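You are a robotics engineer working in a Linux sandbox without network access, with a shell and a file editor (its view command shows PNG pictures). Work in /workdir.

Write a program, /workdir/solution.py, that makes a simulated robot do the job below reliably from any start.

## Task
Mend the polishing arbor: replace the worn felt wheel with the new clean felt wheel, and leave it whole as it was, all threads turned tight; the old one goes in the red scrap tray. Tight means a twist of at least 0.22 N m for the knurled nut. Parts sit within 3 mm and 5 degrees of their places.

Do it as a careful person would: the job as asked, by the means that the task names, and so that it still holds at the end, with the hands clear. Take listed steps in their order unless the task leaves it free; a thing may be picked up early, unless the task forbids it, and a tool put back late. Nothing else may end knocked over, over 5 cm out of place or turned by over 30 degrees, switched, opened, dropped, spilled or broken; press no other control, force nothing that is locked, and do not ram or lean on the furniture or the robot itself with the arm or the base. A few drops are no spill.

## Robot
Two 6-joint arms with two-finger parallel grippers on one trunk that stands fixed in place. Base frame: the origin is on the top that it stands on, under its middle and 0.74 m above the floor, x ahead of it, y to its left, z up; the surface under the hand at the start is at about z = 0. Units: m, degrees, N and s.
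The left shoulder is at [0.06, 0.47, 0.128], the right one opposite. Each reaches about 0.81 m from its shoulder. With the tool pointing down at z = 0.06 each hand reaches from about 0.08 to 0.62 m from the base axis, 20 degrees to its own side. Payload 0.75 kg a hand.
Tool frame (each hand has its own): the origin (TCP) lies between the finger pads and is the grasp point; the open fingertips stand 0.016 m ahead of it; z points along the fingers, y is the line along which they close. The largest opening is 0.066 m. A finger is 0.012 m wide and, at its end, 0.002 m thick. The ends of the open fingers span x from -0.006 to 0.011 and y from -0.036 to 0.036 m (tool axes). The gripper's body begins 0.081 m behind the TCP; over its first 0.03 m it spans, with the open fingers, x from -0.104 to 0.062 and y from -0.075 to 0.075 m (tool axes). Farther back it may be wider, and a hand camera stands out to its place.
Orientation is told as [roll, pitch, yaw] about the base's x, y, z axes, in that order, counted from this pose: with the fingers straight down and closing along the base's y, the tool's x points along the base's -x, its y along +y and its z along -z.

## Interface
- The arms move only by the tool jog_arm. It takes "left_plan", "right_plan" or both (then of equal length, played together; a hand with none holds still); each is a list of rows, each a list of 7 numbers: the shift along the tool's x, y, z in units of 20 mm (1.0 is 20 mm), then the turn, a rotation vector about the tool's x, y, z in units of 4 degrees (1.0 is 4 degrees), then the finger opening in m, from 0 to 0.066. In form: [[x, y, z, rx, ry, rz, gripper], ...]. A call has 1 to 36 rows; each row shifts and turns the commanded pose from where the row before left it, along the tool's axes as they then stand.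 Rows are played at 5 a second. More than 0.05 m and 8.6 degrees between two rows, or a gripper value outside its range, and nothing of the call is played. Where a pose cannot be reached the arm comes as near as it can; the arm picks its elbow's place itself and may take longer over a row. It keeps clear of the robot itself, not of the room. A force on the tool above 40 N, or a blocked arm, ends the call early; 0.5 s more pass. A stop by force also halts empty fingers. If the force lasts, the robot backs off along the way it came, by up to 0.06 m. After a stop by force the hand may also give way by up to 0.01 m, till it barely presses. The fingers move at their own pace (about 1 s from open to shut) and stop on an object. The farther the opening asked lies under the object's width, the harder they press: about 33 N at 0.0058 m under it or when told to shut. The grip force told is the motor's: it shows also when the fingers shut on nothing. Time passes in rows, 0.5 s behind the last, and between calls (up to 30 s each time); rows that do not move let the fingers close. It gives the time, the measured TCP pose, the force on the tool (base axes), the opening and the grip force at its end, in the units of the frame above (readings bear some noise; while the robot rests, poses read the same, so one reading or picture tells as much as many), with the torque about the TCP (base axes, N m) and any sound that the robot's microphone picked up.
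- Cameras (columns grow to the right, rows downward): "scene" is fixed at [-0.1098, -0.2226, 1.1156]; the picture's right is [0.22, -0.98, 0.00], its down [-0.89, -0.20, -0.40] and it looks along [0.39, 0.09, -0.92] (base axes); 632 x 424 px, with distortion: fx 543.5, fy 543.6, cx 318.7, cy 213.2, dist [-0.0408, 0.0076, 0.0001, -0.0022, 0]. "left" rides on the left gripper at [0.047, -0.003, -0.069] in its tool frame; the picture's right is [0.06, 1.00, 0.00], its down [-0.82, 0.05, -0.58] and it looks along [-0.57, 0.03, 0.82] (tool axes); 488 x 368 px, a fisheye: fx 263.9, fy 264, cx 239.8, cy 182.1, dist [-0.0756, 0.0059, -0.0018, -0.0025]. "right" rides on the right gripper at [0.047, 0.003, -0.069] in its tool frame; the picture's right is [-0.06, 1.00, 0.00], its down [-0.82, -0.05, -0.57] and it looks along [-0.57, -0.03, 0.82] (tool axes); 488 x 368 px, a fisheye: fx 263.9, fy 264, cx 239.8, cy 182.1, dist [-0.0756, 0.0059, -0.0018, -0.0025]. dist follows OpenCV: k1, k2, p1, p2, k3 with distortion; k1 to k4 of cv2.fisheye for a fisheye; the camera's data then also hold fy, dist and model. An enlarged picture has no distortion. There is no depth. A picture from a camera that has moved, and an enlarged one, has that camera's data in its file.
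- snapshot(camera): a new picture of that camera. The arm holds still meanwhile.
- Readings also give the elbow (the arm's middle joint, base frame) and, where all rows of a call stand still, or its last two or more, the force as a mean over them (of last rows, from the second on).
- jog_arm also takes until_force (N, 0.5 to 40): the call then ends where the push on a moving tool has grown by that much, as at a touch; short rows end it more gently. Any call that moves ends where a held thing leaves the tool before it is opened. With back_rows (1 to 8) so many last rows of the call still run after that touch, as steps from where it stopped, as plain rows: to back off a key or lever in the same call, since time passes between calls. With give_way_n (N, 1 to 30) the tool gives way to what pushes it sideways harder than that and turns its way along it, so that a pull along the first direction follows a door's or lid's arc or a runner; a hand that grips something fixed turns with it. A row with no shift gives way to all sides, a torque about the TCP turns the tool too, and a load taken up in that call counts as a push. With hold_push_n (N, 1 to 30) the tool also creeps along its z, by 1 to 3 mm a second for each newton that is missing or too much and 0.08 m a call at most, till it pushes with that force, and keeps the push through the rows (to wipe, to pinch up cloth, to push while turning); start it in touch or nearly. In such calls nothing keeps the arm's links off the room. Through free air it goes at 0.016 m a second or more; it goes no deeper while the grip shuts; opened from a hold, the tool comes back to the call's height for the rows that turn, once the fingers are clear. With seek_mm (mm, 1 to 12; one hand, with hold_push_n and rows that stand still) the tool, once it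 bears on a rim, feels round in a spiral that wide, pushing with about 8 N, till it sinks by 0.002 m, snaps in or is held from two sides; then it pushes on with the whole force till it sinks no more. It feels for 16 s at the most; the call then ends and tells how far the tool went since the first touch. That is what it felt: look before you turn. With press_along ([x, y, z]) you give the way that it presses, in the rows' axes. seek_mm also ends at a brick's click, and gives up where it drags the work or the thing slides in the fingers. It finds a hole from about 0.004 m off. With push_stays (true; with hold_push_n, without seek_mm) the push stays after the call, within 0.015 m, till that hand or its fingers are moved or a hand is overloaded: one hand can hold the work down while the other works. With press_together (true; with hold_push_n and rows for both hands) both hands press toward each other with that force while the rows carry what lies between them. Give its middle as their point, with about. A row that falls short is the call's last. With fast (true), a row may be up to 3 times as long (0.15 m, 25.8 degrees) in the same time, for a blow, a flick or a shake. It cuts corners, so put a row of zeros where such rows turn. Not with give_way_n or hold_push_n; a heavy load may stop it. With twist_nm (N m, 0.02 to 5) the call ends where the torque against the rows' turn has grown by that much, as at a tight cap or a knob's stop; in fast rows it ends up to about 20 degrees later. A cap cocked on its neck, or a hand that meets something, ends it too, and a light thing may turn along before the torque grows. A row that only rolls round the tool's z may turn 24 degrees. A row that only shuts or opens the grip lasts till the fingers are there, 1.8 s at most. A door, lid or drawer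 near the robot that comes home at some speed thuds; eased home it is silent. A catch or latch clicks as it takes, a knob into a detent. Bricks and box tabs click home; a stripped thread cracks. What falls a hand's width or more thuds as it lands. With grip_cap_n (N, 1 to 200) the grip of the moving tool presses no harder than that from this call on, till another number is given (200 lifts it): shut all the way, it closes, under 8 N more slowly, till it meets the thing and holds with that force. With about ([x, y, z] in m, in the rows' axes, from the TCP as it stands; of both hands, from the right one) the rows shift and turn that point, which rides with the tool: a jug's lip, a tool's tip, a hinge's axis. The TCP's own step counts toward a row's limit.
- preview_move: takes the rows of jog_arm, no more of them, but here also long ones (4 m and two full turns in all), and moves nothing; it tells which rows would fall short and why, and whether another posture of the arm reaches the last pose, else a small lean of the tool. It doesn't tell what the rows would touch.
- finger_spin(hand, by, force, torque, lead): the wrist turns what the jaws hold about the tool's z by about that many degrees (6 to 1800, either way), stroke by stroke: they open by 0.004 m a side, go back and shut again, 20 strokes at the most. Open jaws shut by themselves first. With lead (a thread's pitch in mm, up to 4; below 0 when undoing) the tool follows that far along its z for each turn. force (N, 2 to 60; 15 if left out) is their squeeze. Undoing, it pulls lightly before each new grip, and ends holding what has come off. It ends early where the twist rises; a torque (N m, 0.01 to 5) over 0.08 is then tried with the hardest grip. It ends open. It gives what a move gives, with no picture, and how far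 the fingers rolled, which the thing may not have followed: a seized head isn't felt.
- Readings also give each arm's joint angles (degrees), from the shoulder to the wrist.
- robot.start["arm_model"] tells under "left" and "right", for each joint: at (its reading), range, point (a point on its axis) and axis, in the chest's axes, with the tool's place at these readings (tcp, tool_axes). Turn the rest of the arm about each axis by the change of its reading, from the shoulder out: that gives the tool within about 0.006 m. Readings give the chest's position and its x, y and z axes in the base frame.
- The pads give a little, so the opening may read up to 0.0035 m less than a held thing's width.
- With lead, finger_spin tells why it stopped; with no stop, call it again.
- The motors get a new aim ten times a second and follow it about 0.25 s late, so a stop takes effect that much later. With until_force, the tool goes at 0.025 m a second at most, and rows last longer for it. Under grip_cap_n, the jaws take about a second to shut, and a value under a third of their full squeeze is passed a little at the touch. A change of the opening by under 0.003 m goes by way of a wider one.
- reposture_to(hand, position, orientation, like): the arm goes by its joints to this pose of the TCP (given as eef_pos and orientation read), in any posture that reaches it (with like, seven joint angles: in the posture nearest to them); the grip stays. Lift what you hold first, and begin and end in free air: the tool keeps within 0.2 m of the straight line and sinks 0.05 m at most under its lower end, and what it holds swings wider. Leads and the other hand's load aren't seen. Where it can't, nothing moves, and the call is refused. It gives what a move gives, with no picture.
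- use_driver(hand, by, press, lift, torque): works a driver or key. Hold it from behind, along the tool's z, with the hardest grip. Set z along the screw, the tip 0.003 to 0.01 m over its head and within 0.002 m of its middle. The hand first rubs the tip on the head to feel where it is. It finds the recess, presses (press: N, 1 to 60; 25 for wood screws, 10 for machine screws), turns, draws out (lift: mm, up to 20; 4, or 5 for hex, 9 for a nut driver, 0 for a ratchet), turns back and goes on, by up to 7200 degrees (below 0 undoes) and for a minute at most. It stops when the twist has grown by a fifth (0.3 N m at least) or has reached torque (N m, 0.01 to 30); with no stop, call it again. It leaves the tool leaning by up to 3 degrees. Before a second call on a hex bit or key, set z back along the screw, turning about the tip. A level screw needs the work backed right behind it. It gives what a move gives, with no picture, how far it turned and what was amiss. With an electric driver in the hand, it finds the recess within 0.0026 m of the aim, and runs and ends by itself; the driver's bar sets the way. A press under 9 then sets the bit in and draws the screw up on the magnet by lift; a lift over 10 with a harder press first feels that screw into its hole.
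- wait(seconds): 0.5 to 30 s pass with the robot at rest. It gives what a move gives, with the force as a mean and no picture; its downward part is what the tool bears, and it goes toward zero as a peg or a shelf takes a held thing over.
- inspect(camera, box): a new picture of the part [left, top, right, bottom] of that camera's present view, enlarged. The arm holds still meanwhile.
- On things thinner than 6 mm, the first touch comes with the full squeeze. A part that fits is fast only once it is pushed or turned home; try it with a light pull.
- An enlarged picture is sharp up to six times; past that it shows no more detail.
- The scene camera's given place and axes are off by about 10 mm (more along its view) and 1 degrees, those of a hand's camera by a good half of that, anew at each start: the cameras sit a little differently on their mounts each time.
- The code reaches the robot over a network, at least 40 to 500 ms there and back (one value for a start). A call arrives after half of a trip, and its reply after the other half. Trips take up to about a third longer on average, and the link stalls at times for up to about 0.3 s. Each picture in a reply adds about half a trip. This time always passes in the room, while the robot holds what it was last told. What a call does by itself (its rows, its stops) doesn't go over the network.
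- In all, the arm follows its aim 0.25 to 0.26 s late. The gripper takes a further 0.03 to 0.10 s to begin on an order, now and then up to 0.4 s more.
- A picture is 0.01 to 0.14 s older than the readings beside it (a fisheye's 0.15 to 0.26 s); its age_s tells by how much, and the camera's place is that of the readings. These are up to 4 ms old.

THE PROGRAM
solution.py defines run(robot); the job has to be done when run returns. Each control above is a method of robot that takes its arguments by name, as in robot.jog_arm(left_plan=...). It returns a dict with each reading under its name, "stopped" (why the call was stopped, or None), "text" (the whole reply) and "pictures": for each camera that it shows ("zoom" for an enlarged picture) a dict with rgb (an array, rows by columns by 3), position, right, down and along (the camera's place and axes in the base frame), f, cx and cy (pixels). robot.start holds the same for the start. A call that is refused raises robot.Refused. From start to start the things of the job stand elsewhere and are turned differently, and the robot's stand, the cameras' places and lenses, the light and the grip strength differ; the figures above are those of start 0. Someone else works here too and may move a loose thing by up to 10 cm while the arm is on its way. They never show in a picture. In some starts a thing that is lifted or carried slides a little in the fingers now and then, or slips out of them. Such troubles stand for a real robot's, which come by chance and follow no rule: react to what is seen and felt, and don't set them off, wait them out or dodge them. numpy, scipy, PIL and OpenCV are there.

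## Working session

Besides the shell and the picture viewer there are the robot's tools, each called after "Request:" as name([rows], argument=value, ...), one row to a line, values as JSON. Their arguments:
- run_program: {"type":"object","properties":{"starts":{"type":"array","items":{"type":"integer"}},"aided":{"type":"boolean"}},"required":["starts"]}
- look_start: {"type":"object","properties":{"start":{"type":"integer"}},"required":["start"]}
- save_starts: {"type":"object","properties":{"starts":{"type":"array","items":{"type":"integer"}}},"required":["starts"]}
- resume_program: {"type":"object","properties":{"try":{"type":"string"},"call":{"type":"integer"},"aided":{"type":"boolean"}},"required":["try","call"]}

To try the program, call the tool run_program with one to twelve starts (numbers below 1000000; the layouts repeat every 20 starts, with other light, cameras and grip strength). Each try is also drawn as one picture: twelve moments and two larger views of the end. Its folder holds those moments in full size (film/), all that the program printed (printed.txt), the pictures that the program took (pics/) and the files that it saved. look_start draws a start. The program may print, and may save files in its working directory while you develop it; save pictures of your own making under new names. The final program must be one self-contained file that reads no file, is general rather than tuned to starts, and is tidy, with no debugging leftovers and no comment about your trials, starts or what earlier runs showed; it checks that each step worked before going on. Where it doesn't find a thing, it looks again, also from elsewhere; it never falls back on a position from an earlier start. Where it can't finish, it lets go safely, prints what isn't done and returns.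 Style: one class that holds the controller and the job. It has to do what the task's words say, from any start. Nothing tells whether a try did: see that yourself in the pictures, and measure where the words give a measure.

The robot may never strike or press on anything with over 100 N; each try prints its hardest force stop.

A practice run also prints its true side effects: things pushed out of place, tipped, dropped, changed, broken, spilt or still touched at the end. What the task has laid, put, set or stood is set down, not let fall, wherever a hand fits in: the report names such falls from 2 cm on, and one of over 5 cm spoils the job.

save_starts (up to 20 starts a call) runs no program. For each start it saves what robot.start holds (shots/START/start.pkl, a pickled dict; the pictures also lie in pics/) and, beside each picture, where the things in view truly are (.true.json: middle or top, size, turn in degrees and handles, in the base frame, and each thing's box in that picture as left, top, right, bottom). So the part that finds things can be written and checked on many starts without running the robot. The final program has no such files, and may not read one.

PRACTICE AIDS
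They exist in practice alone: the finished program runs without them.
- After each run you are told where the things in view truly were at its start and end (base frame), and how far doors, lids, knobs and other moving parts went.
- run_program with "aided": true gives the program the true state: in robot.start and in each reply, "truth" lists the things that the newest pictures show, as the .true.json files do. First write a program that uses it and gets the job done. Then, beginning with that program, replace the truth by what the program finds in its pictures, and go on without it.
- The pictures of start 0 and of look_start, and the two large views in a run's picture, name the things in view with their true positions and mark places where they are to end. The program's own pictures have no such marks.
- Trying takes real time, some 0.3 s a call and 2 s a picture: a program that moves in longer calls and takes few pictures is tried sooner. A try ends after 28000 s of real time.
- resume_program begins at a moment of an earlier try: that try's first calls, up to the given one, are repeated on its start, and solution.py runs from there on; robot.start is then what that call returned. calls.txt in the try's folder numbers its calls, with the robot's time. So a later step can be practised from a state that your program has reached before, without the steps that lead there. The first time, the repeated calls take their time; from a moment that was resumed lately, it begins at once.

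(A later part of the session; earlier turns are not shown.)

```bash
cd /workdir; ls; ls dev; wc -l dev/p*.py; cat dev/p1_head.py
```

```text
__pycache__
dev
dev_good1
dev_good2
dev_good3
dev_old1
good_v1.py
mos.py
pics
runs
shots
solution.py
start0
X1.pkl
ba.pkl
ba.py
col.py
dbg.py
e1.py
e10.py
e11.py
e12.py
e13.py
e14.py
e15.py
e16.py
e2.py
e20.py
e21.py
e21c.py
e3.py
e4.py
e5.py
e6.py
e7.py
e8.py
e9.py
ed.py
final.sh
flip.py
flipcases.pkl
he.py
lib0.py
mk.sh
mountstat.py
nutcases.pkl
off.sh
p1_head.py
p2_ctrl.py
p3_job.py
t1.py
t2.py
t20.py
t21.py
t30.py
t31.py
t32.pkl
t32.py
t33.pkl
t33.py
t34.py
t35.py
t36.py
t37.py
t38.py
t39.py
t40.py
t41.py
t42.py
t43.py
t44.py
t45.py
t46.py
t47.py
t48.py
t50.py
t51.py
t52.py
vis0.py
  463 dev/p1_head.py
  239 dev/p2_ctrl.py
  677 dev/p3_job.py
 1379 total
"""Replace the felt wheel of a polishing arbor.

The arms' readings are only a rough guide, so every fine move is steered by fitting the
parts' outlines to a hand camera's picture.  Lengths are in metres, angles in radians.
"""
from collections import namedtuple
from itertools import product
from types import SimpleNamespace

import cv2
import numpy as np
from scipy.ndimage import gaussian_filter
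from scipy.spatial.transform import Rotation

inv, norm, rad = np.linalg.inv, np.linalg.norm, np.radians

# The robot
HANDS = ("left", "right")
OTHER = dict(zip(HANDS, HANDS[::-1]))
JOINTS = [0, 1, 3, 4, 5, 6]
DOWN = np.diag([-1.0, 1.0, -1.0])
UP = np.array([0.0, 0.0, 1.0])
OPEN = 0.066
TIP = 0.016
PAD = np.array([0.001, 0, 0.009])     # the middle of the grip, in the tool's frame
REACH = 0.555                         # from shoulder to wrist, short of a straight elbow
BODY = (-0.104, -0.075, -0.25), (0.075, 0.075, -0.06)  # the gripper's body, in the tool's frame
LEANS = rad(np.arange(0, 46, 2))
SWINGS = rad(sorted(range(-90, 91, 10), key=abs))
ROOM = 0.014                          # what a finger needs beside it
CLEAR = 0.19                          # the TCP's height on the way from place to place
# Places from which a hand looks about: a heading towards the middle, and a distance from its shoulder.
PARKING = rad(14), 0.26
LOOKOUTS = (rad(55), 0.33), (rad(95), 0.28), (rad(25), 0.31)
# A finger's outline as the hand camera sees it; y counts from the finger's inner face.
FINGER = np.array([[13.9, 13.2, -10], [8.8, 1.5, 16], [8.8, -0.1, 16],
                   [-1.2, -0.1, 16], [-10.7, 2.5, -10]]) / 1000

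# The parts
FLANGE_TOP, WHEEL_HEIGHT, FELT_HEIGHT, NUT_HEIGHT, KNURL = 0.073, 0.044, 0.029, 0.017, 0.0125
NUT_SEAT = FLANGE_TOP + WHEEL_HEIGHT
STUD_TOP, THREAD = 0.128, 0.010
SHAFT_HEIGHT = 0.042                  # of the thick part of the spindle, over the flange
WHEEL_RADIUS, NUT_RADIUS, BOSS_RADIUS, HOLE_RADIUS = 0.05, 0.0208, 0.0163, 0.00635
PIN_OFFSET, PIN_HEIGHT = 0.0165, 0.010
STROKE = rad(288)                     # one turn of the wrist
LEAD = 0.00175 * STROKE / (2 * np.pi)  # and how far it moves the nut
TIGHT = 0.34                          # N m, well over the 0.22 that is asked for

# The bench
BENCH = np.mgrid[0:0.5:25j, -0.5:0.5:50j, 0:0:1j].reshape(3, -1).T
WOOD = np.array([140.0, 113.0, 81.0])  # its colour, by which pictures are balanced
GLARE = 240                           # brighter pixels have lost their colour


class Trouble(Exception):
    """A step did not work and cannot be put right."""


class Setback(Exception):
    """A step did not work this time, and can be begun again."""


# ---------------------------------------------------------------- poses

def pose(position=(0, 0, 0), axes=np.eye(3)):
    T = np.eye(4)
    T[:3, :3], T[:3, 3] = axes, position
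    return T


def turn(vector):
    return Rotation.from_rotvec(vector).as_matrix()


def turn_vector(axes):
    return Rotation.from_matrix(axes).as_rotvec()


def yawed(angle):
    return turn(UP * angle)


def apply(T, points):
    return np.asarray(points) @ T[:3, :3].T + T[:3, 3]


def raised(T, height):
    return pose(UP * height) @ T


def difference(A, B):
    """The shift and turn, in base axes, that take pose B to pose A."""
    return np.r_[A[:3, 3] - B[:3, 3], turn_vector(A[:3, :3] @ B[:3, :3].T)]


def nudged(T, change):
    return pose(T[:3, 3] + change[:3], turn(change[3:]) @ T[:3, :3])


def wrap(angle, period=2 * np.pi):
    return (angle + period / 2) % period - period / 2


def yaw_of(axes):
    """The share of a rotation that is about the vertical."""
    q = Rotation.from_matrix(axes).as_quat()
    return wrap(2 * np.arctan2(q[2], q[3]))


def tilt_of(T):
    return np.arccos(np.clip(T[2, 2], -1, 1))


def askew(T):
    return tilt_of(T) > rad(10)


def levelled(T):
    return pose(T[:3, 3], yawed(yaw_of(T[:3, :3])))


def tool_axes(yaw, lean=0.0):
    """Fingers down, then leant about their closing line so that the wrist falls back."""
    return yawed(yaw) @ turn([0, -lean, 0]) @ DOWN


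# ---------------------------------------------------------------- shapes

# A convex outline.  tint: how the colour changes from outside to inside (None: anyhow).
# An outline with a colour is a solid body, and hides those listed after it.
# Only its points above a given height are fitted.
Outline = namedtuple("Outline", "name points tint colour weight above", defaults=(None, None, 1.0, -1.0))
DARKER, BRIGHTER, BLUER = (-0.6, -0.6, -0.6), (0, 0, 1), (-1, 0, 1)


def rings(*profile, centre=(0, 0), count=60):
    angle = np.linspace(0, 2 * np.pi, count, endpoint=False)
    return np.vstack([np.c_[centre[0] + r * np.cos(angle), centre[1] + r * np.sin(angle),
                            np.full(count, z)] for r, z in profile])


def slab(x, y, corner, *heights):
    return np.array([[sx * a, sy * b, z] for z in heights for sx in (1, -1) for sy in (1, -1)
                     for a, b in ((x, y - corner), (x - corner, y))])


def placed(shape, T):
    return [part._replace(points=apply(T, part.points)) for part in shape]


def mirroring(shape):
    """A steel thing's shape when it is askew, and takes on the colour of what it mirrors."""
    return [part._replace(colour="unpainted") if part.colour == "grey" else part for part in shape]


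def points_of(shape):
    return np.vstack([part.points for part in shape])


NUT = [Outline("hole", rings((HOLE_RADIUS, NUT_HEIGHT - 0.0005))),
       Outline("face", rings((NUT_RADIUS, NUT_HEIGHT)), None, "grey"),
       Outline("knurl", rings((0.021, 0.004), (0.021, NUT_HEIGHT)), None, "any", 0.0),
       Outline("foot", rings((BOSS_RADIUS, 0)), weight=0.0)]
UPTURNED_NUT = [Outline("boss", rings((BOSS_RADIUS, NUT_HEIGHT))),
                Outline("face", rings((NUT_RADIUS, KNURL), (BOSS_RADIUS, NUT_HEIGHT - 0.0005)), None, "grey")]
HUB_HOLES = [Outline("bore", rings((0.0083, WHEEL_HEIGHT)), DARKER)] + [
    Outline("pin hole", rings((0.0036, WHEEL_HEIGHT), centre=(x, 0), count=24), DARKER)
    for x in (PIN_OFFSET, -PIN_OFFSET)]
HUB = Outline("hub", rings((0.0239, FELT_HEIGHT), (0.0239, WHEEL_HEIGHT)), BLUER, "blue")
FELT = Outline("felt", rings((0.0466, 0), (WHEEL_RADIUS, 0.0034), (WHEEL_RADIUS, 0.0256),
                             (0.0466, FELT_HEIGHT)), None, "dark")
WORN_WHEEL = [HUB, FELT]
CLEAN_WHEEL = [HUB, FELT._replace(tint=BRIGHTER, colour="pale")]
PLATE = [Outline("screw", rings((0.0057, 0.012), (0.0057, 0.016), centre=(x, y), count=24),
                 (0, -1, -1)) for x in (0.043, -0.043) for y in (0.058, -0.058)] + [
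    Outline("plate", np.vstack([slab(0.0599, 0.0748, 0.012, 0, 0.011),
                                slab(0.0589, 0.0738, 0.012, 0.012)]), (-1, 1, 0), "teal", 1.0, 0.008)]
STUD = Outline("stud", rings((0.0057, NUT_SEAT), (0.0057, STUD_TOP - 0.0007), (0.005, STUD_TOP)),
               DARKER, "any")
SPINDLE = [STUD, Outline("shaft", rings((0.008, FLANGE_TOP), (0.008, FLANGE_TOP + SHAFT_HEIGHT)), None, "any", 0.0),
           Outline("flange", rings((0.0301, FLANGE_TOP)), None, "grey"),
           Outline("housing", rings((0.034, 0.012), (0.034, 0.042), (0.03, FLANGE_TOP)), None, "any", 0.0)]
TRAY = [Outline("tray", slab(0.085, 0.08, 0.005, 0.002, 0.03), (1, -1, -1), "red")]

# marker: the part whose colour gives the thing away; floor: the height that the fingertips
# come down to; width: the gap between the fingers that hold it; perches: heights at which
# it can rest on the spindle.
Thing = namedtuple("Thing", "shape marker floor width perches", defaults=(None, None, ()))
WHEEL = "hub", FELT_HEIGHT + 0.003, 0.0465, (FLANGE_TOP, FLANGE_TOP + 0.02, NUT_SEAT)
THINGS = {"nut": Thing(NUT, "face", 0.004, 0.0405, (NUT_SEAT + THREAD, NUT_SEAT)),
          "worn wheel": Thing(WORN_WHEEL, *WHEEL),
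          "clean wheel": Thing(CLEAN_WHEEL, *WHEEL),
          "tray": Thing(TRAY, "tray")}


# ---------------------------------------------------------------- pictures

def project(view, points):
    p = apply(inv(view.camera), points)
    return p[:, :2] / np.maximum(p[:, 2:], 0.005) * view.f + view.centre


def on_plane(view, pixels, height):
    """The points at this height that show at these pixels."""
    rays = np.insert((np.asarray(pixels) - view.centre) / view.f, 2, 1, axis=-1) @ view.camera[:3, :3].T
    return view.camera[:3, 3] + rays * (height - view.camera[2, 3]) / np.minimum(rays[..., 2:], -1e-3)


def cover(view, bodies, margin=0):
    """The mask of the pixels that these convex bodies cover."""
    mask = np.zeros(view.image.shape[:2], np.uint8)
    for points in bodies:
        hull = cv2.convexHull(np.clip(project(view, points), -9999, 9999).round().astype(np.int32))
        cv2.fillConvexPoly(mask, hull, 1)
        if margin:
            cv2.polylines(mask, [hull], True, 1, 2 * margin)
    return mask > 0


def balanced(image, wood):
    """A picture in which this colour of the bench has become WOOD; what is overexposed stays white."""
    gains = (WOOD / wood).astype(np.float32)
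    return np.minimum(image * gains, GLARE * gains.min())


def colours(image):
    """Masks of the colours that tell the things apart."""
    r, g, b = cv2.GaussianBlur(image, (0, 0), 0.7).transpose(2, 0, 1)
    total = r + g + b + 30
    red = (r - np.maximum(g, b)) / total > 0.25
    wood = ((r - b) / total > 0.1) & ((r - g) / total > 0.03) & (total > 130) & ~red
    plain = (abs(r - b) / total < 0.09) & (abs(r - g) / total < 0.04)
    blue = (b - np.maximum(r, g)) / total > 0.12
    teal = ((g - r) / total > 0.05) & ((b - g) / total < 0.06)
    return dict(red=red, wood=wood, blue=blue, teal=teal, unpainted=~(red | blue | teal),
                pale=plain & (b > 85), dark=plain & (b <= 85), grey=plain, any=total > 0)


def prepare(view):
    """Add a picture's colour masks to it, sharp and softened."""
    view.colours = colours(view.image)
    view.patches = {name: cv2.GaussianBlur(mask * np.float32(60), (0, 0), 2)
                    for name, mask in view.colours.items()}
    view.patches["pale"] = view.patches["dark"] = view.patches["grey"]  # shadows are no edges
    view.colours["grey"] &= ~view.glare
    return view


def blobs(mask, least=12):
    """The middle and the area of each of a mask's patches, the largest first."""
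    _, _, stats, middles = cv2.connectedComponentsWithStats(mask.astype(np.uint8))
    area = stats[1:, cv2.CC_STAT_AREA]
    return [(middles[i + 1], area[i]) for i in np.argsort(-area)[:12] if area[i] >= least]


def showing(view, points):
    """The rows and columns of those points that are in the picture and not hidden."""
    pixels = project(view, points)
    column, row = pixels[((pixels >= 0) & (pixels < view.hidden.shape[::-1])).all(axis=1)].astype(int).T
    seen = ~view.hidden[row, column]
    return row[seen], column[seen]


def bareness(view, spot, doubt=0):
    """The share of the bench around a spot that shows bare; where little shows, it tends to doubt."""
    pixels = showing(view, rings((0.02, 0), (0.04, 0), (0.06, 0), centre=spot, count=24))
    bare = view.colours["wood"][pixels] | view.glare[pixels]
    return (bare.sum() + doubt * max(12 - len(bare), 0)) / max(len(bare), 12)


def trace(view, part, T):
    """Evenly spread points on a part's outline, with its outward normals in the picture."""
    pixels = project(view, apply(T, part.points))
    if part.name == "finger":
        a, b = np.arange(len(pixels) - 1), np.arange(1, len(pixels))
    else:
        a = cv2.convexHull(pixels.astype(np.float32), returnPoints=False)[:, 0]
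        b = np.roll(a, -1)
    along = pixels[b] - pixels[a]
    length = norm(along, axis=1) + 1e-9
    ends = np.r_[0, np.cumsum(length)]
    count = int(np.clip(ends[-1] / 4, 16, 240))
    s = (np.arange(count) + 0.5) * ends[-1] / count
    k = np.searchsorted(ends, s) - 1
    share = ((s - ends[k]) / length[k])[:, None]
    return (part.points[a[k]] * (1 - share) + part.points[b[k]] * share,
            along[k, ::-1] * [1, -1] / length[k, None], ends[-1])


def find_edges(image, pixels, normals, tint, reach):
    """How far along each normal the best edge lies, and how strong it is."""
    s = np.arange(-reach - 1, reach + 1.01, 0.5)
    grid = (pixels[:, None] + normals[:, None] * s[None, :, None]).astype(np.float32)
    values = np.atleast_3d(cv2.remap(image, grid[..., 0], grid[..., 1], cv2.INTER_LINEAR,
                                     borderMode=cv2.BORDER_REPLICATE))
    step = values[:, :-2] - values[:, 2:]
    step = norm(step, axis=2) if tint is None else step @ np.array(tint, float)
    s = s[1:-1]
    k = np.argmax((step * np.exp(-0.5 * (s / reach) ** 2))[:, 1:-1], axis=1) + 1
    before, peak, after = (step[np.arange(len(k)), k + i] for i in (-1, 0, 1))
    fine = np.clip((before - after) / np.minimum(before - 2 * peak + after, -1e-6), -2, 2) / 4
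    return s[k] + fine, np.where((peak >= before) & (peak >= after), peak, 0)


def match(view, shape, T, reach, rough):
    """Pair a shape's visible outline points with edges: if rough, those of colour patches."""
    hidden, size = view.hidden.copy(), np.array(view.image.shape[1::-1])
    found = []
    for part in shape:
        if part.colour not in (None, "any") if rough else part.weight:
            points, normals, length = trace(view, part, T)
            pixels = project(view, apply(T, points))
            column, row = np.clip(pixels, 0, size - 1).astype(int).T
            seen = ((pixels > 3) & (pixels < size - 4)).all(axis=1) & ~hidden[row, column]
            seen &= points[:, 2] > part.above
            image, tint = (view.patches[part.colour], [1]) if rough else (view.image, part.tint)
            offset, strength = find_edges(image, pixels, normals, tint, min(reach, max(2, length / 8)))
            found.append([x[seen] for x in (
                points, normals, pixels + normals * offset[:, None],
                (part.weight or 0.3) * (strength > 3), np.full(len(seen), part.name))])
        if part.colour:
            hidden |= cover(view, [apply(T, part.points)], 2)
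    return [np.concatenate(x) for x in zip(*found)]


def regions(view, shape, T):
    """The pixels in which each solid part of a shape shows."""
    hidden, masks = view.hidden.copy(), {}
    for part in shape:
        if part.colour:
            masks[part.name] = cover(view, [apply(T, part.points)]) & ~hidden
            hidden |= masks[part.name]
    return masks


def fit(view, shape, guess, reach, slack, by_colour=False):
    """Fit a shape's outlines to a picture, starting from a guess at its pose.

    slack is how far the guess may be off in place, tilt and yaw.  The result holds the pose,
    score (the share of the visible outline that lies on edges), scores (the same for each
    part), weakest (the same for the direction in which it is least) and fill (the least share
    of any part that has the right colour).
    """
    middle = pose(UP * points_of(shape)[:, 2].max())
    prior = 1 / np.array([slack[0]] * 3 + [slack[1]] * 2 + [slack[2]]) ** 2
    T = guess
    for reach in [r for r in (reach, reach, 0.7 * reach, 0.5 * reach) if r > 6] + [6, 5, 4, 3, 2.5]:
        points, normals, edges, weights, names = match(view, shape, T, reach, by_colour and reach > 6)
        scale = reach / (3 if reach > 6 else 5)
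        for _ in range(4):
            world = apply(T, points)
            p = apply(inv(view.camera), world)
            miss = ((project(view, world) - edges) * normals).sum(axis=1)
            slope = np.c_[normals, -(normals * p[:, :2]).sum(axis=1) / p[:, 2]]
            slope = slope * view.f / p[:, 2:] @ view.camera[:3, :3].T
            J = np.c_[slope, np.cross(world - (T @ middle)[:3, 3], slope)]
            w = weights / (scale ** 2 + miss ** 2)
            change = np.linalg.solve(
                J.T @ (J * w[:, None]) + np.diag(prior),
                J.T @ (w * miss) + prior * difference(T @ middle, guess @ middle))
            T = nudged(T @ middle, -change) @ inv(middle)
    good = (abs(miss) < np.maximum(1, 0.0002 * view.f / p[:, 2])) & (weights > 0)
    shares = np.linalg.eigvals(inv(normals.T @ normals + np.eye(2)) @ normals[good].T @ normals[good])
    masks = regions(view, shape, T)
    fills = [view.colours[part.colour][masks[part.name]].mean()
             for part in shape if part.colour and masks[part.name].sum() > 12]
    return SimpleNamespace(
        pose=T, score=good.sum() / max(len(good), 30), weakest=shares.real.min(), fill=min(fills, default=0),
        scores={part.name: good[names == part.name].sum() / max(sum(names == part.name), 15)
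                for part in shape})


def best_of(results):
    return max(results, key=lambda result: result.score)


def register(view, shape, guess, slack):
    """The best fit from several beginnings: by colour and by edges, with a long reach and a short."""
    rough = fit(view, shape, guess, 30, slack, by_colour=True)
    starts = (guess, 30), (guess, 6), (pose(rough.pose[:3, 3], guess[:3, :3]), 15)
    return best_of([rough] + [fit(view, shape, *start, slack) for start in starts])


def convincing(view, result):
    """Whether a fit shows the thing.  The nut must be round, and show its hole or, upturned, its boss."""
    scores = result.scores
    if "face" in scores and (result.weakest < 0.18 or scores.get("hole", 1) < 0.15 or scores.get("boss", 1) < 0.45):
        return False
    return result.score > (0.35 if view.name == "scene" else 0.5) and result.fill > 0.35


def turned_to_holes(view, T):
    """A wheel's pose, turned about its axis so that the pin holes lie on the darkest spots."""
    def brightness(T):
        pixels = project(view, apply(T, points_of(HUB_HOLES[1:]) * 0.7 + 0.3 * np.repeat(
            [part.points.mean(axis=0) for part in HUB_HOLES[1:]], 24, axis=0)))
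        return cv2.remap(view.image[..., 2], *pixels.T[:, None].astype(np.float32), cv2.INTER_LINEAR).mean()
    return min((T @ pose(axes=yawed(angle)) for angle in rad(np.arange(-90, 90, 2))), key=brightness)


def candidates(view, shape, guess, marker, possible):
    """The guess, slid over the bench so that the marker part covers each patch of its colour."""
    part = next(part for part in shape if part.name == marker)
    top = part.points[part.points[:, 2] == part.points[:, 2].max()].mean(axis=0)
    height = apply(guess, top)[2]
    mask = view.colours[part.colour] & ~view.hidden
    mask[mask] = possible(on_plane(view, np.argwhere(mask)[:, ::-1], height))
    for blob, area in blobs(mask):
        T = pose(on_plane(view, blob, height) - apply(guess, top)) @ guess
        rows, columns = np.nonzero(regions(view, shape, T)[marker])
        if 0.35 < area / (len(rows) + 1) < 2.5:
            yield pose(on_plane(view, blob, height)
                       - on_plane(view, (columns.mean(), rows.mean()), height)) @ T


def edge_field(view, blur):
    """A picture's edges as complex numbers: up to 1 in size, at twice the angle of the normal."""
    across, down = (cv2.Sobel(view.image, cv2.CV_32F, *order, scale=1 / 8) for order in ((1, 0), (0, 1)))
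    field = ((across + 1j * down) ** 2).sum(axis=2)
    field *= ~view.hidden / (abs(field) + 12)
    return gaussian_filter(field, blur), gaussian_filter(abs(field), blur)


def nut_likeness(view, field, middles, axes, profile):
    """How well the nut's face, hole and far rim lie on edges, with its face at each of these middles."""
    spokes = rings((1, 0), count=20) @ axes.T
    points = middles[:, None] + rings(*profile, count=20) @ axes.T
    pixels = (project(view, points.reshape(-1, 3)) @ [1, 1j]).reshape(-1, 3, 20)
    along = np.roll(pixels, 1, axis=2) - np.roll(pixels, -1, axis=2)
    edges = field[np.clip(pixels.imag + 0.5, 0, field.shape[0] - 1).astype(int),
                  np.clip(pixels.real + 0.5, 0, field.shape[1] - 1).astype(int)]
    hits = -(edges * along.conj() / along).real
    hits[:, 2] *= 2 * ((view.camera[:3, 3] - middles) @ spokes.T > 0)
    return hits.mean(axis=2) @ [1, 0.6, 0.8] + 0.6 * hits.mean(axis=2).min(axis=1)


def stray_nuts(view, possible, count=3):
    """The likeliest poses of a nut that may lie at any tilt, found by its edges alone."""
    field, (bent, edgy) = edge_field(view, 0.8)[0], edge_field(view, 3)
    unpainted = gaussian_filter(view.colours["unpainted"] * 1.0, 7) > 0.7
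    seeds = 2 * np.argwhere(((edgy - abs(bent) > 0.1) & unpainted)[::2, ::2])[:, ::-1]
    points = np.vstack([on_plane(view, seeds, height) for height in (0.022, 0.05, 0.098, 0.123)])
    found = []
    for tilt in (0, 15, 30, 45, 65, 90):
        middles = points[possible(points, propped=0 < tilt < 90)]
        sights = view.camera[:3, 3] - middles
        least = np.maximum(0.25 * norm(sights, axis=1), 1.6 * norm(sights, axis=1) ** 2)
        for heading in np.linspace(0, 2 * np.pi, 1 + tilt // 3, endpoint=False):
            axes = yawed(heading) @ turn([0, rad(tilt), 0])
            plain = middles[sights @ axes[:, 2] > least]  # neither edge on nor far off
            for radius, depth in ((NUT_RADIUS, KNURL), (BOSS_RADIUS, NUT_HEIGHT)) if len(plain) else []:
                profile = (radius, 0), (HOLE_RADIUS, 0), (NUT_RADIUS, -depth)
                likeness = nut_likeness(view, field, plain, axes, profile)
                found += [(likeness[i], plain[i], axes) for i in np.argsort(-likeness)[:3]]
    found.sort(key=lambda guess: -guess[0])
    while found and count:
        _, middle, axes = found[0]
        yield pose(middle, axes) @ pose(-NUT_HEIGHT * UP)
        apart = norm(project(view, [guess[1] for guess in found]) - project(view, [middle]), axis=1)
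        found, count = [guess for guess, gap in zip(found, apart) if gap > 12], count - 1
```

```bash
cd /workdir; cat dev/p2_ctrl.py
```

```text
class ArborJob:
    """Drives both arms and carries out the repair."""

    def __init__(self, robot):
        self.robot = robot
        self.now = robot.start
        self.at_rest = True
        self.lenses = {name: {k: v for k, v in picture.items() if k != "rgb"}
                       | {"size": picture["rgb"].shape[1::-1]}
                       for name, picture in robot.start["pictures"].items()}
        self.woods = {}               # the bench's colour as each camera sees it
        self.scene = self.camera_pose(self.lenses["scene"])
        self.places = {}              # the poses of the things that are not in a hand
        self.stack = {"nut": NUT_SEAT, "worn wheel": FLANGE_TOP}  # what is on the spindle, how high
        self.seat = None              # a wheel's pose on the flange, with its holes on the pins
        self.upturned = False         # whether the nut last showed its underside
        self.bench = None             # a picture of the whole bench
        self.knocks = 0               # how often a hand has met something on its way
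        self.arms = {}
        for hand in HANDS:
            model = robot.start["arm_model"][hand]
            chest = np.array(robot.start["chest position"])
            self.arms[hand] = SimpleNamespace(
                zero=rad(model["at"])[JOINTS], limits=rad(model["range"])[JOINTS],
                points=np.array(model["point"])[JOINTS] + chest,
                axes=np.array(model["axis"])[JOINTS],
                tool=pose(model["tcp"] + chest,
                          Rotation.from_matrix(np.transpose(model["tool_axes"])).as_matrix()),
                mount=inv(self.reading(hand)) @ self.camera_pose(self.lenses[hand]),
                command=self.reading(hand), opening=OPEN,
                load=None,            # the thing that it is handling
                held=None,            # that thing's pose in the tool's frame, while it is gripped
                sag=np.zeros(6),      # by how much each joint's command has to lead it at rest
                error=np.zeros(6))    # from the tool's pose as read to its pose as seen

    # ------------------------------------------------------------ readings and the arm's model

    def reading(self, hand):
        angles = Rotation.from_euler("xyz", self.now[hand + "_orientation"], degrees=True)
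        return pose(self.now[hand + "_eef_pos"], angles.as_matrix() @ DOWN)

    def tool(self, hand):
        """The tool's pose, corrected by what the hand's camera last saw."""
        return nudged(self.reading(hand), self.arms[hand].error)

    def joints(self, hand):
        return rad(self.now[hand + "_joint angles"])[JOINTS]

    def gap(self, hand):
        return self.now[hand + "_finger_gap"]

    def push(self, hand):
        """The upward force on the tool."""
        return self.now[hand + "_contact_force"][2]

    def twist(self, hand):
        """The torque that resists a clockwise turn of the tool."""
        return -self.reading(hand)[:3, 2] @ self.now[hand + "_wrist_torque"]

    def stretch(self, hand, T):
        """How far the wrist is from the shoulder with the tool at this pose."""
        return norm(apply(T, [0, 0, -0.2]) - self.arms[hand].points[1])

    def bearing(self, hand, position):
        """The direction and the level distance from the hand's shoulder."""
        x, y = (position - self.arms[hand].points[1])[:2]
        return np.arctan2(y, x), np.hypot(x, y)

    def forward(self, hand, joints):
        """The tool's pose and Jacobian at these joint angles."""
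        arm, T, axes, points = self.arms[hand], np.eye(4), [], []
        for axis, point, angle in zip(arm.axes, arm.points, joints - arm.zero):
            axes.append(T[:3, :3] @ axis)
            points.append(apply(T, point))
            R = cv2.Rodrigues(axis * angle)[0]
            T = T @ pose(point - R @ point, R)
        T = T @ arm.tool
        return T, np.c_[np.cross(axes, T[:3, 3] - points), axes].T

    def inverse(self, hand, goal, joints):
        """Joint angles for a pose, found from nearby ones, and the Jacobian there."""
        for _ in range(20):
            T, J = self.forward(hand, joints)
            step = np.linalg.solve(J.T @ J + 1e-6 * np.eye(6), J.T @ difference(goal, T))
            joints = joints + step / max(1, norm(step) / 0.3)
            if norm(step) < 1e-4:
                break
        return joints, J

    def friction(self, hand):
        """How far each joint's command must lead it, beyond its sag, before it moves."""
        reach = self.bearing(hand, self.reading(hand)[:3, 3])[1]
        return rad([0.1, 1.4 * reach, 0.22, 0.15, 0.12, 0.15])

    # ------------------------------------------------------------ motion

    def path(self, hand, start, goal, count):
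        """Poses on a line, eased at the ends, turning the way the wrist can.

        The line bends round the shoulder, lest the elbow swing out behind it.
        """
        ends, shoulder = [], self.arms[hand].points[1, :2]
        for T in (start, goal):
            axes = T[:3, :3] @ DOWN
            heading, distance = self.bearing(hand, T[:3, 3])
            yaw = heading + wrap(yaw_of(axes) - heading)
            ends.append(np.r_[T[:3, 3], yaw, turn_vector(yawed(-yaw) @ axes), min(distance, 0.3)])
        span = ends[1] - ends[0]
        count = int(max(count, np.ceil(1.4 * norm(span[3:7]) / rad(7.5))))
        t = np.arange(1, count + 1) / count
        between = ends[0] + np.outer(t - 0.4 * np.sin(2 * np.pi * t) / (2 * np.pi), span)
        out = between[:, :2] - shoulder
        between[:, :2] = shoulder + out * np.maximum(1, between[:, 7] / norm(out, axis=1))[:, None]
        return [pose(x[:3], yawed(x[3]) @ turn(x[4:7]) @ DOWN) for x in between]

    def play(self, hand, commands, **options):
        """Send commanded poses as rows.  Returns why the arm stopped early, if it did."""
        arm, stopped = self.arms[hand], None
        for first in range(0, len(commands), 36):
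            rows = []
            for T in commands[first:first + 36]:
                step = inv(arm.command) @ T
                rows.append([*map(float, step[:3, 3] / 0.02),
                             *map(float, turn_vector(step[:3, :3]) / rad(4)), arm.opening])
                arm.command = T
            self.now, self.at_rest = self.robot.jog_arm(**{hand + "_plan": rows}, **options), False
            if self.now["stopped"]:
                arm.command, stopped = self.reading(hand), self.now["stopped"]
                break
            if "out of reach" in self.now["text"]:  # the rows end there, and the arm holds its pose
                lead = self.forward(hand, self.joints(hand))[1] @ arm.sag
                arm.command, stopped = nudged(self.reading(hand), lead), "out of reach"
                break
        if arm.held is not None and abs(self.gap(hand) - THINGS[arm.load].width) > 0.005:
            arm.held = None
            raise Setback(f"the {arm.load} slipped out of the fingers")
        return stopped

    def move(self, hand, goal, speed=0.12, free=True, **options):
        """Go to a pose, each joint's command leading it by its sag and friction."""
        arm, start = self.arms[hand], self.reading(hand)
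        goal = nudged(goal, -arm.error)
        joints = self.inverse(hand, start, self.joints(hand))[0]
        band, commands = self.friction(hand), []
        path = self.path(hand, start, goal, max(1, np.ceil(5 * norm(difference(goal, start)[:3]) / speed)))
        for T in path:
            ahead, J = self.inverse(hand, T, joints)
            side = np.clip((ahead - joints) * len(path) / rad(0.08), -1, 1)
            commands.append(nudged(T, J @ (arm.sag + side * band)))
            joints = ahead
        lag = norm((commands[0] - arm.command)[:3, 3])
        commands[:0] = self.path(hand, arm.command, commands[0], 1 + lag // 0.035)[:-1]
        stopped = self.play(hand, commands + commands[-1:] * (len(path) > 3), **options)
        if free and not stopped and self.stretch(hand, goal) < REACH + 0.04:
            short = np.linalg.solve(J.T @ J + 1e-4 * np.eye(6), J.T @ difference(goal, self.reading(hand)))
            arm.sag += 0.6 * np.clip(short, -0.03, 0.03)
        return stopped

    def settle(self, hand, goal, within=0.0005, speed=0.06, tries=8):
        """Move, and correct until the readings are at the pose."""
        for _ in range(tries):
            stopped = self.move(hand, goal, speed)
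            miss = difference(goal, self.tool(hand))
            if stopped or (norm(miss[:2]) < within and abs(miss[2]) < 2 * within
                           and norm(miss[3:]) < 20 * within):
                return stopped
        return None

    def grip(self, hand, opening, **options):
        self.arms[hand].opening = float(opening)
        self.play(hand, [self.arms[hand].command] * 3, **options)
        return self.gap(hand)

    # ------------------------------------------------------------ cameras

    @staticmethod
    def camera_pose(lens):
        axes = np.column_stack([lens["right"], lens["down"], lens["along"]])
        return pose(lens["position"], Rotation.from_matrix(axes).as_matrix())

    def eye(self, name):
        return self.tool(name) @ self.arms[name].mount if name in HANDS else self.scene

    def fingers(self, hand, length=1.0):
        """Both fingers' outlines in the tool's frame."""
        outline = FINGER.copy()
        outline[[0, 4]] += (FINGER[[0, 4]] - FINGER[[1, 3]]) * (length - 1)
        outline[:, 1] += self.gap(hand) / 2
        return [outline[::-1], outline * [1, -1, 1]]

    def look(self, name, points=None):
        """An undistorted picture, enlarged to hold the given points."""
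        if not self.at_rest:  # pictures lag behind the readings
            self.now, self.at_rest = self.robot.wait(seconds=0.5), True
        lens, camera = self.lenses[name], self.eye(name)
        size = np.array(lens["size"])
        box = np.array([0, 0, *size]) if name == "scene" else np.r_[0.14, 0, 0.86, 0.75] * [*size, *size]
        if points is not None:
            p = apply(inv(camera), points)
            off_axis = norm(p[:, :2], axis=1) + 1e-9
            angle = np.arctan2(off_axis, p[:, 2])
            radius = (angle * (1 + lens["dist"][0] * angle ** 2) if lens["model"] == "fisheye"
                      else np.tan(np.minimum(angle, 1.2)))
            pixels = p[:, :2] * (lens["f"] * radius / off_axis)[:, None] + [lens["cx"], lens["cy"]]
            low = np.clip(pixels.min(axis=0) - 10, box[:2], box[2:] - 60)
            box = np.r_[low, np.clip(pixels.max(axis=0) + 10, low + 60, box[2:])]
        picture = self.robot.inspect(camera=name, box=[int(x) for x in box])["pictures"]["zoom"]
        image = cv2.GaussianBlur(picture["rgb"].astype(np.float32), (0, 0), 0.8)
        view = SimpleNamespace(name=name, image=image, glare=image.max(axis=2) > GLARE, camera=camera,
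                               f=picture["f"], centre=np.array([picture["cx"], picture["cy"]]))
        view.hidden = cover(view, [apply(self.tool(name), finger) for finger in self.fingers(name, 2.6)]
                            if name in HANDS else [], 4)
        if name not in self.woods:
            self.woods[name] = np.median(image[showing(view, BENCH)], axis=0)
        wood = colours(balanced(image, self.woods[name]))["wood"] & ~view.glare
        if wood.mean() > 0.15:
            self.woods[name] = np.median(image[wood], axis=0)
        view.image = balanced(image, self.woods[name])
        return prepare(view)

    def calibrate(self, hand):
        """Find how the camera really sits on the hand, from the open fingers in its picture."""
        view = self.look(hand, apply(self.tool(hand), np.vstack(self.fingers(hand, 1.3) + [[0.02, 0, TIP]])))
        view.hidden[:] = False
        arm, tool = self.arms[hand], self.tool(hand)
        shape = [Outline("finger", points, (-0.6, -0.6, -0.3)) for points in self.fingers(hand)]
        shifts = (0, 0, 0), (0.006, 0, 0), (-0.006, 0, 0), (0, 0.006, 0), (0, -0.006, 0)
        best = best_of(fit(view, shape, tool @ pose(shift), 30, (0.01, 0.01, 0.01)) for shift in shifts)
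        if best.score > 0.7:
            arm.mount = inv(best.pose) @ view.camera
        return best.score > 0.7

    def anchor(self, name, seen, known):
        """Correct a camera's pose so that a thing it has seen is where it is known to be."""
        if name in HANDS:
            self.arms[name].error = difference(known @ inv(seen) @ self.tool(name), self.reading(name))
        else:
            self.scene = known @ inv(seen) @ self.scene
```

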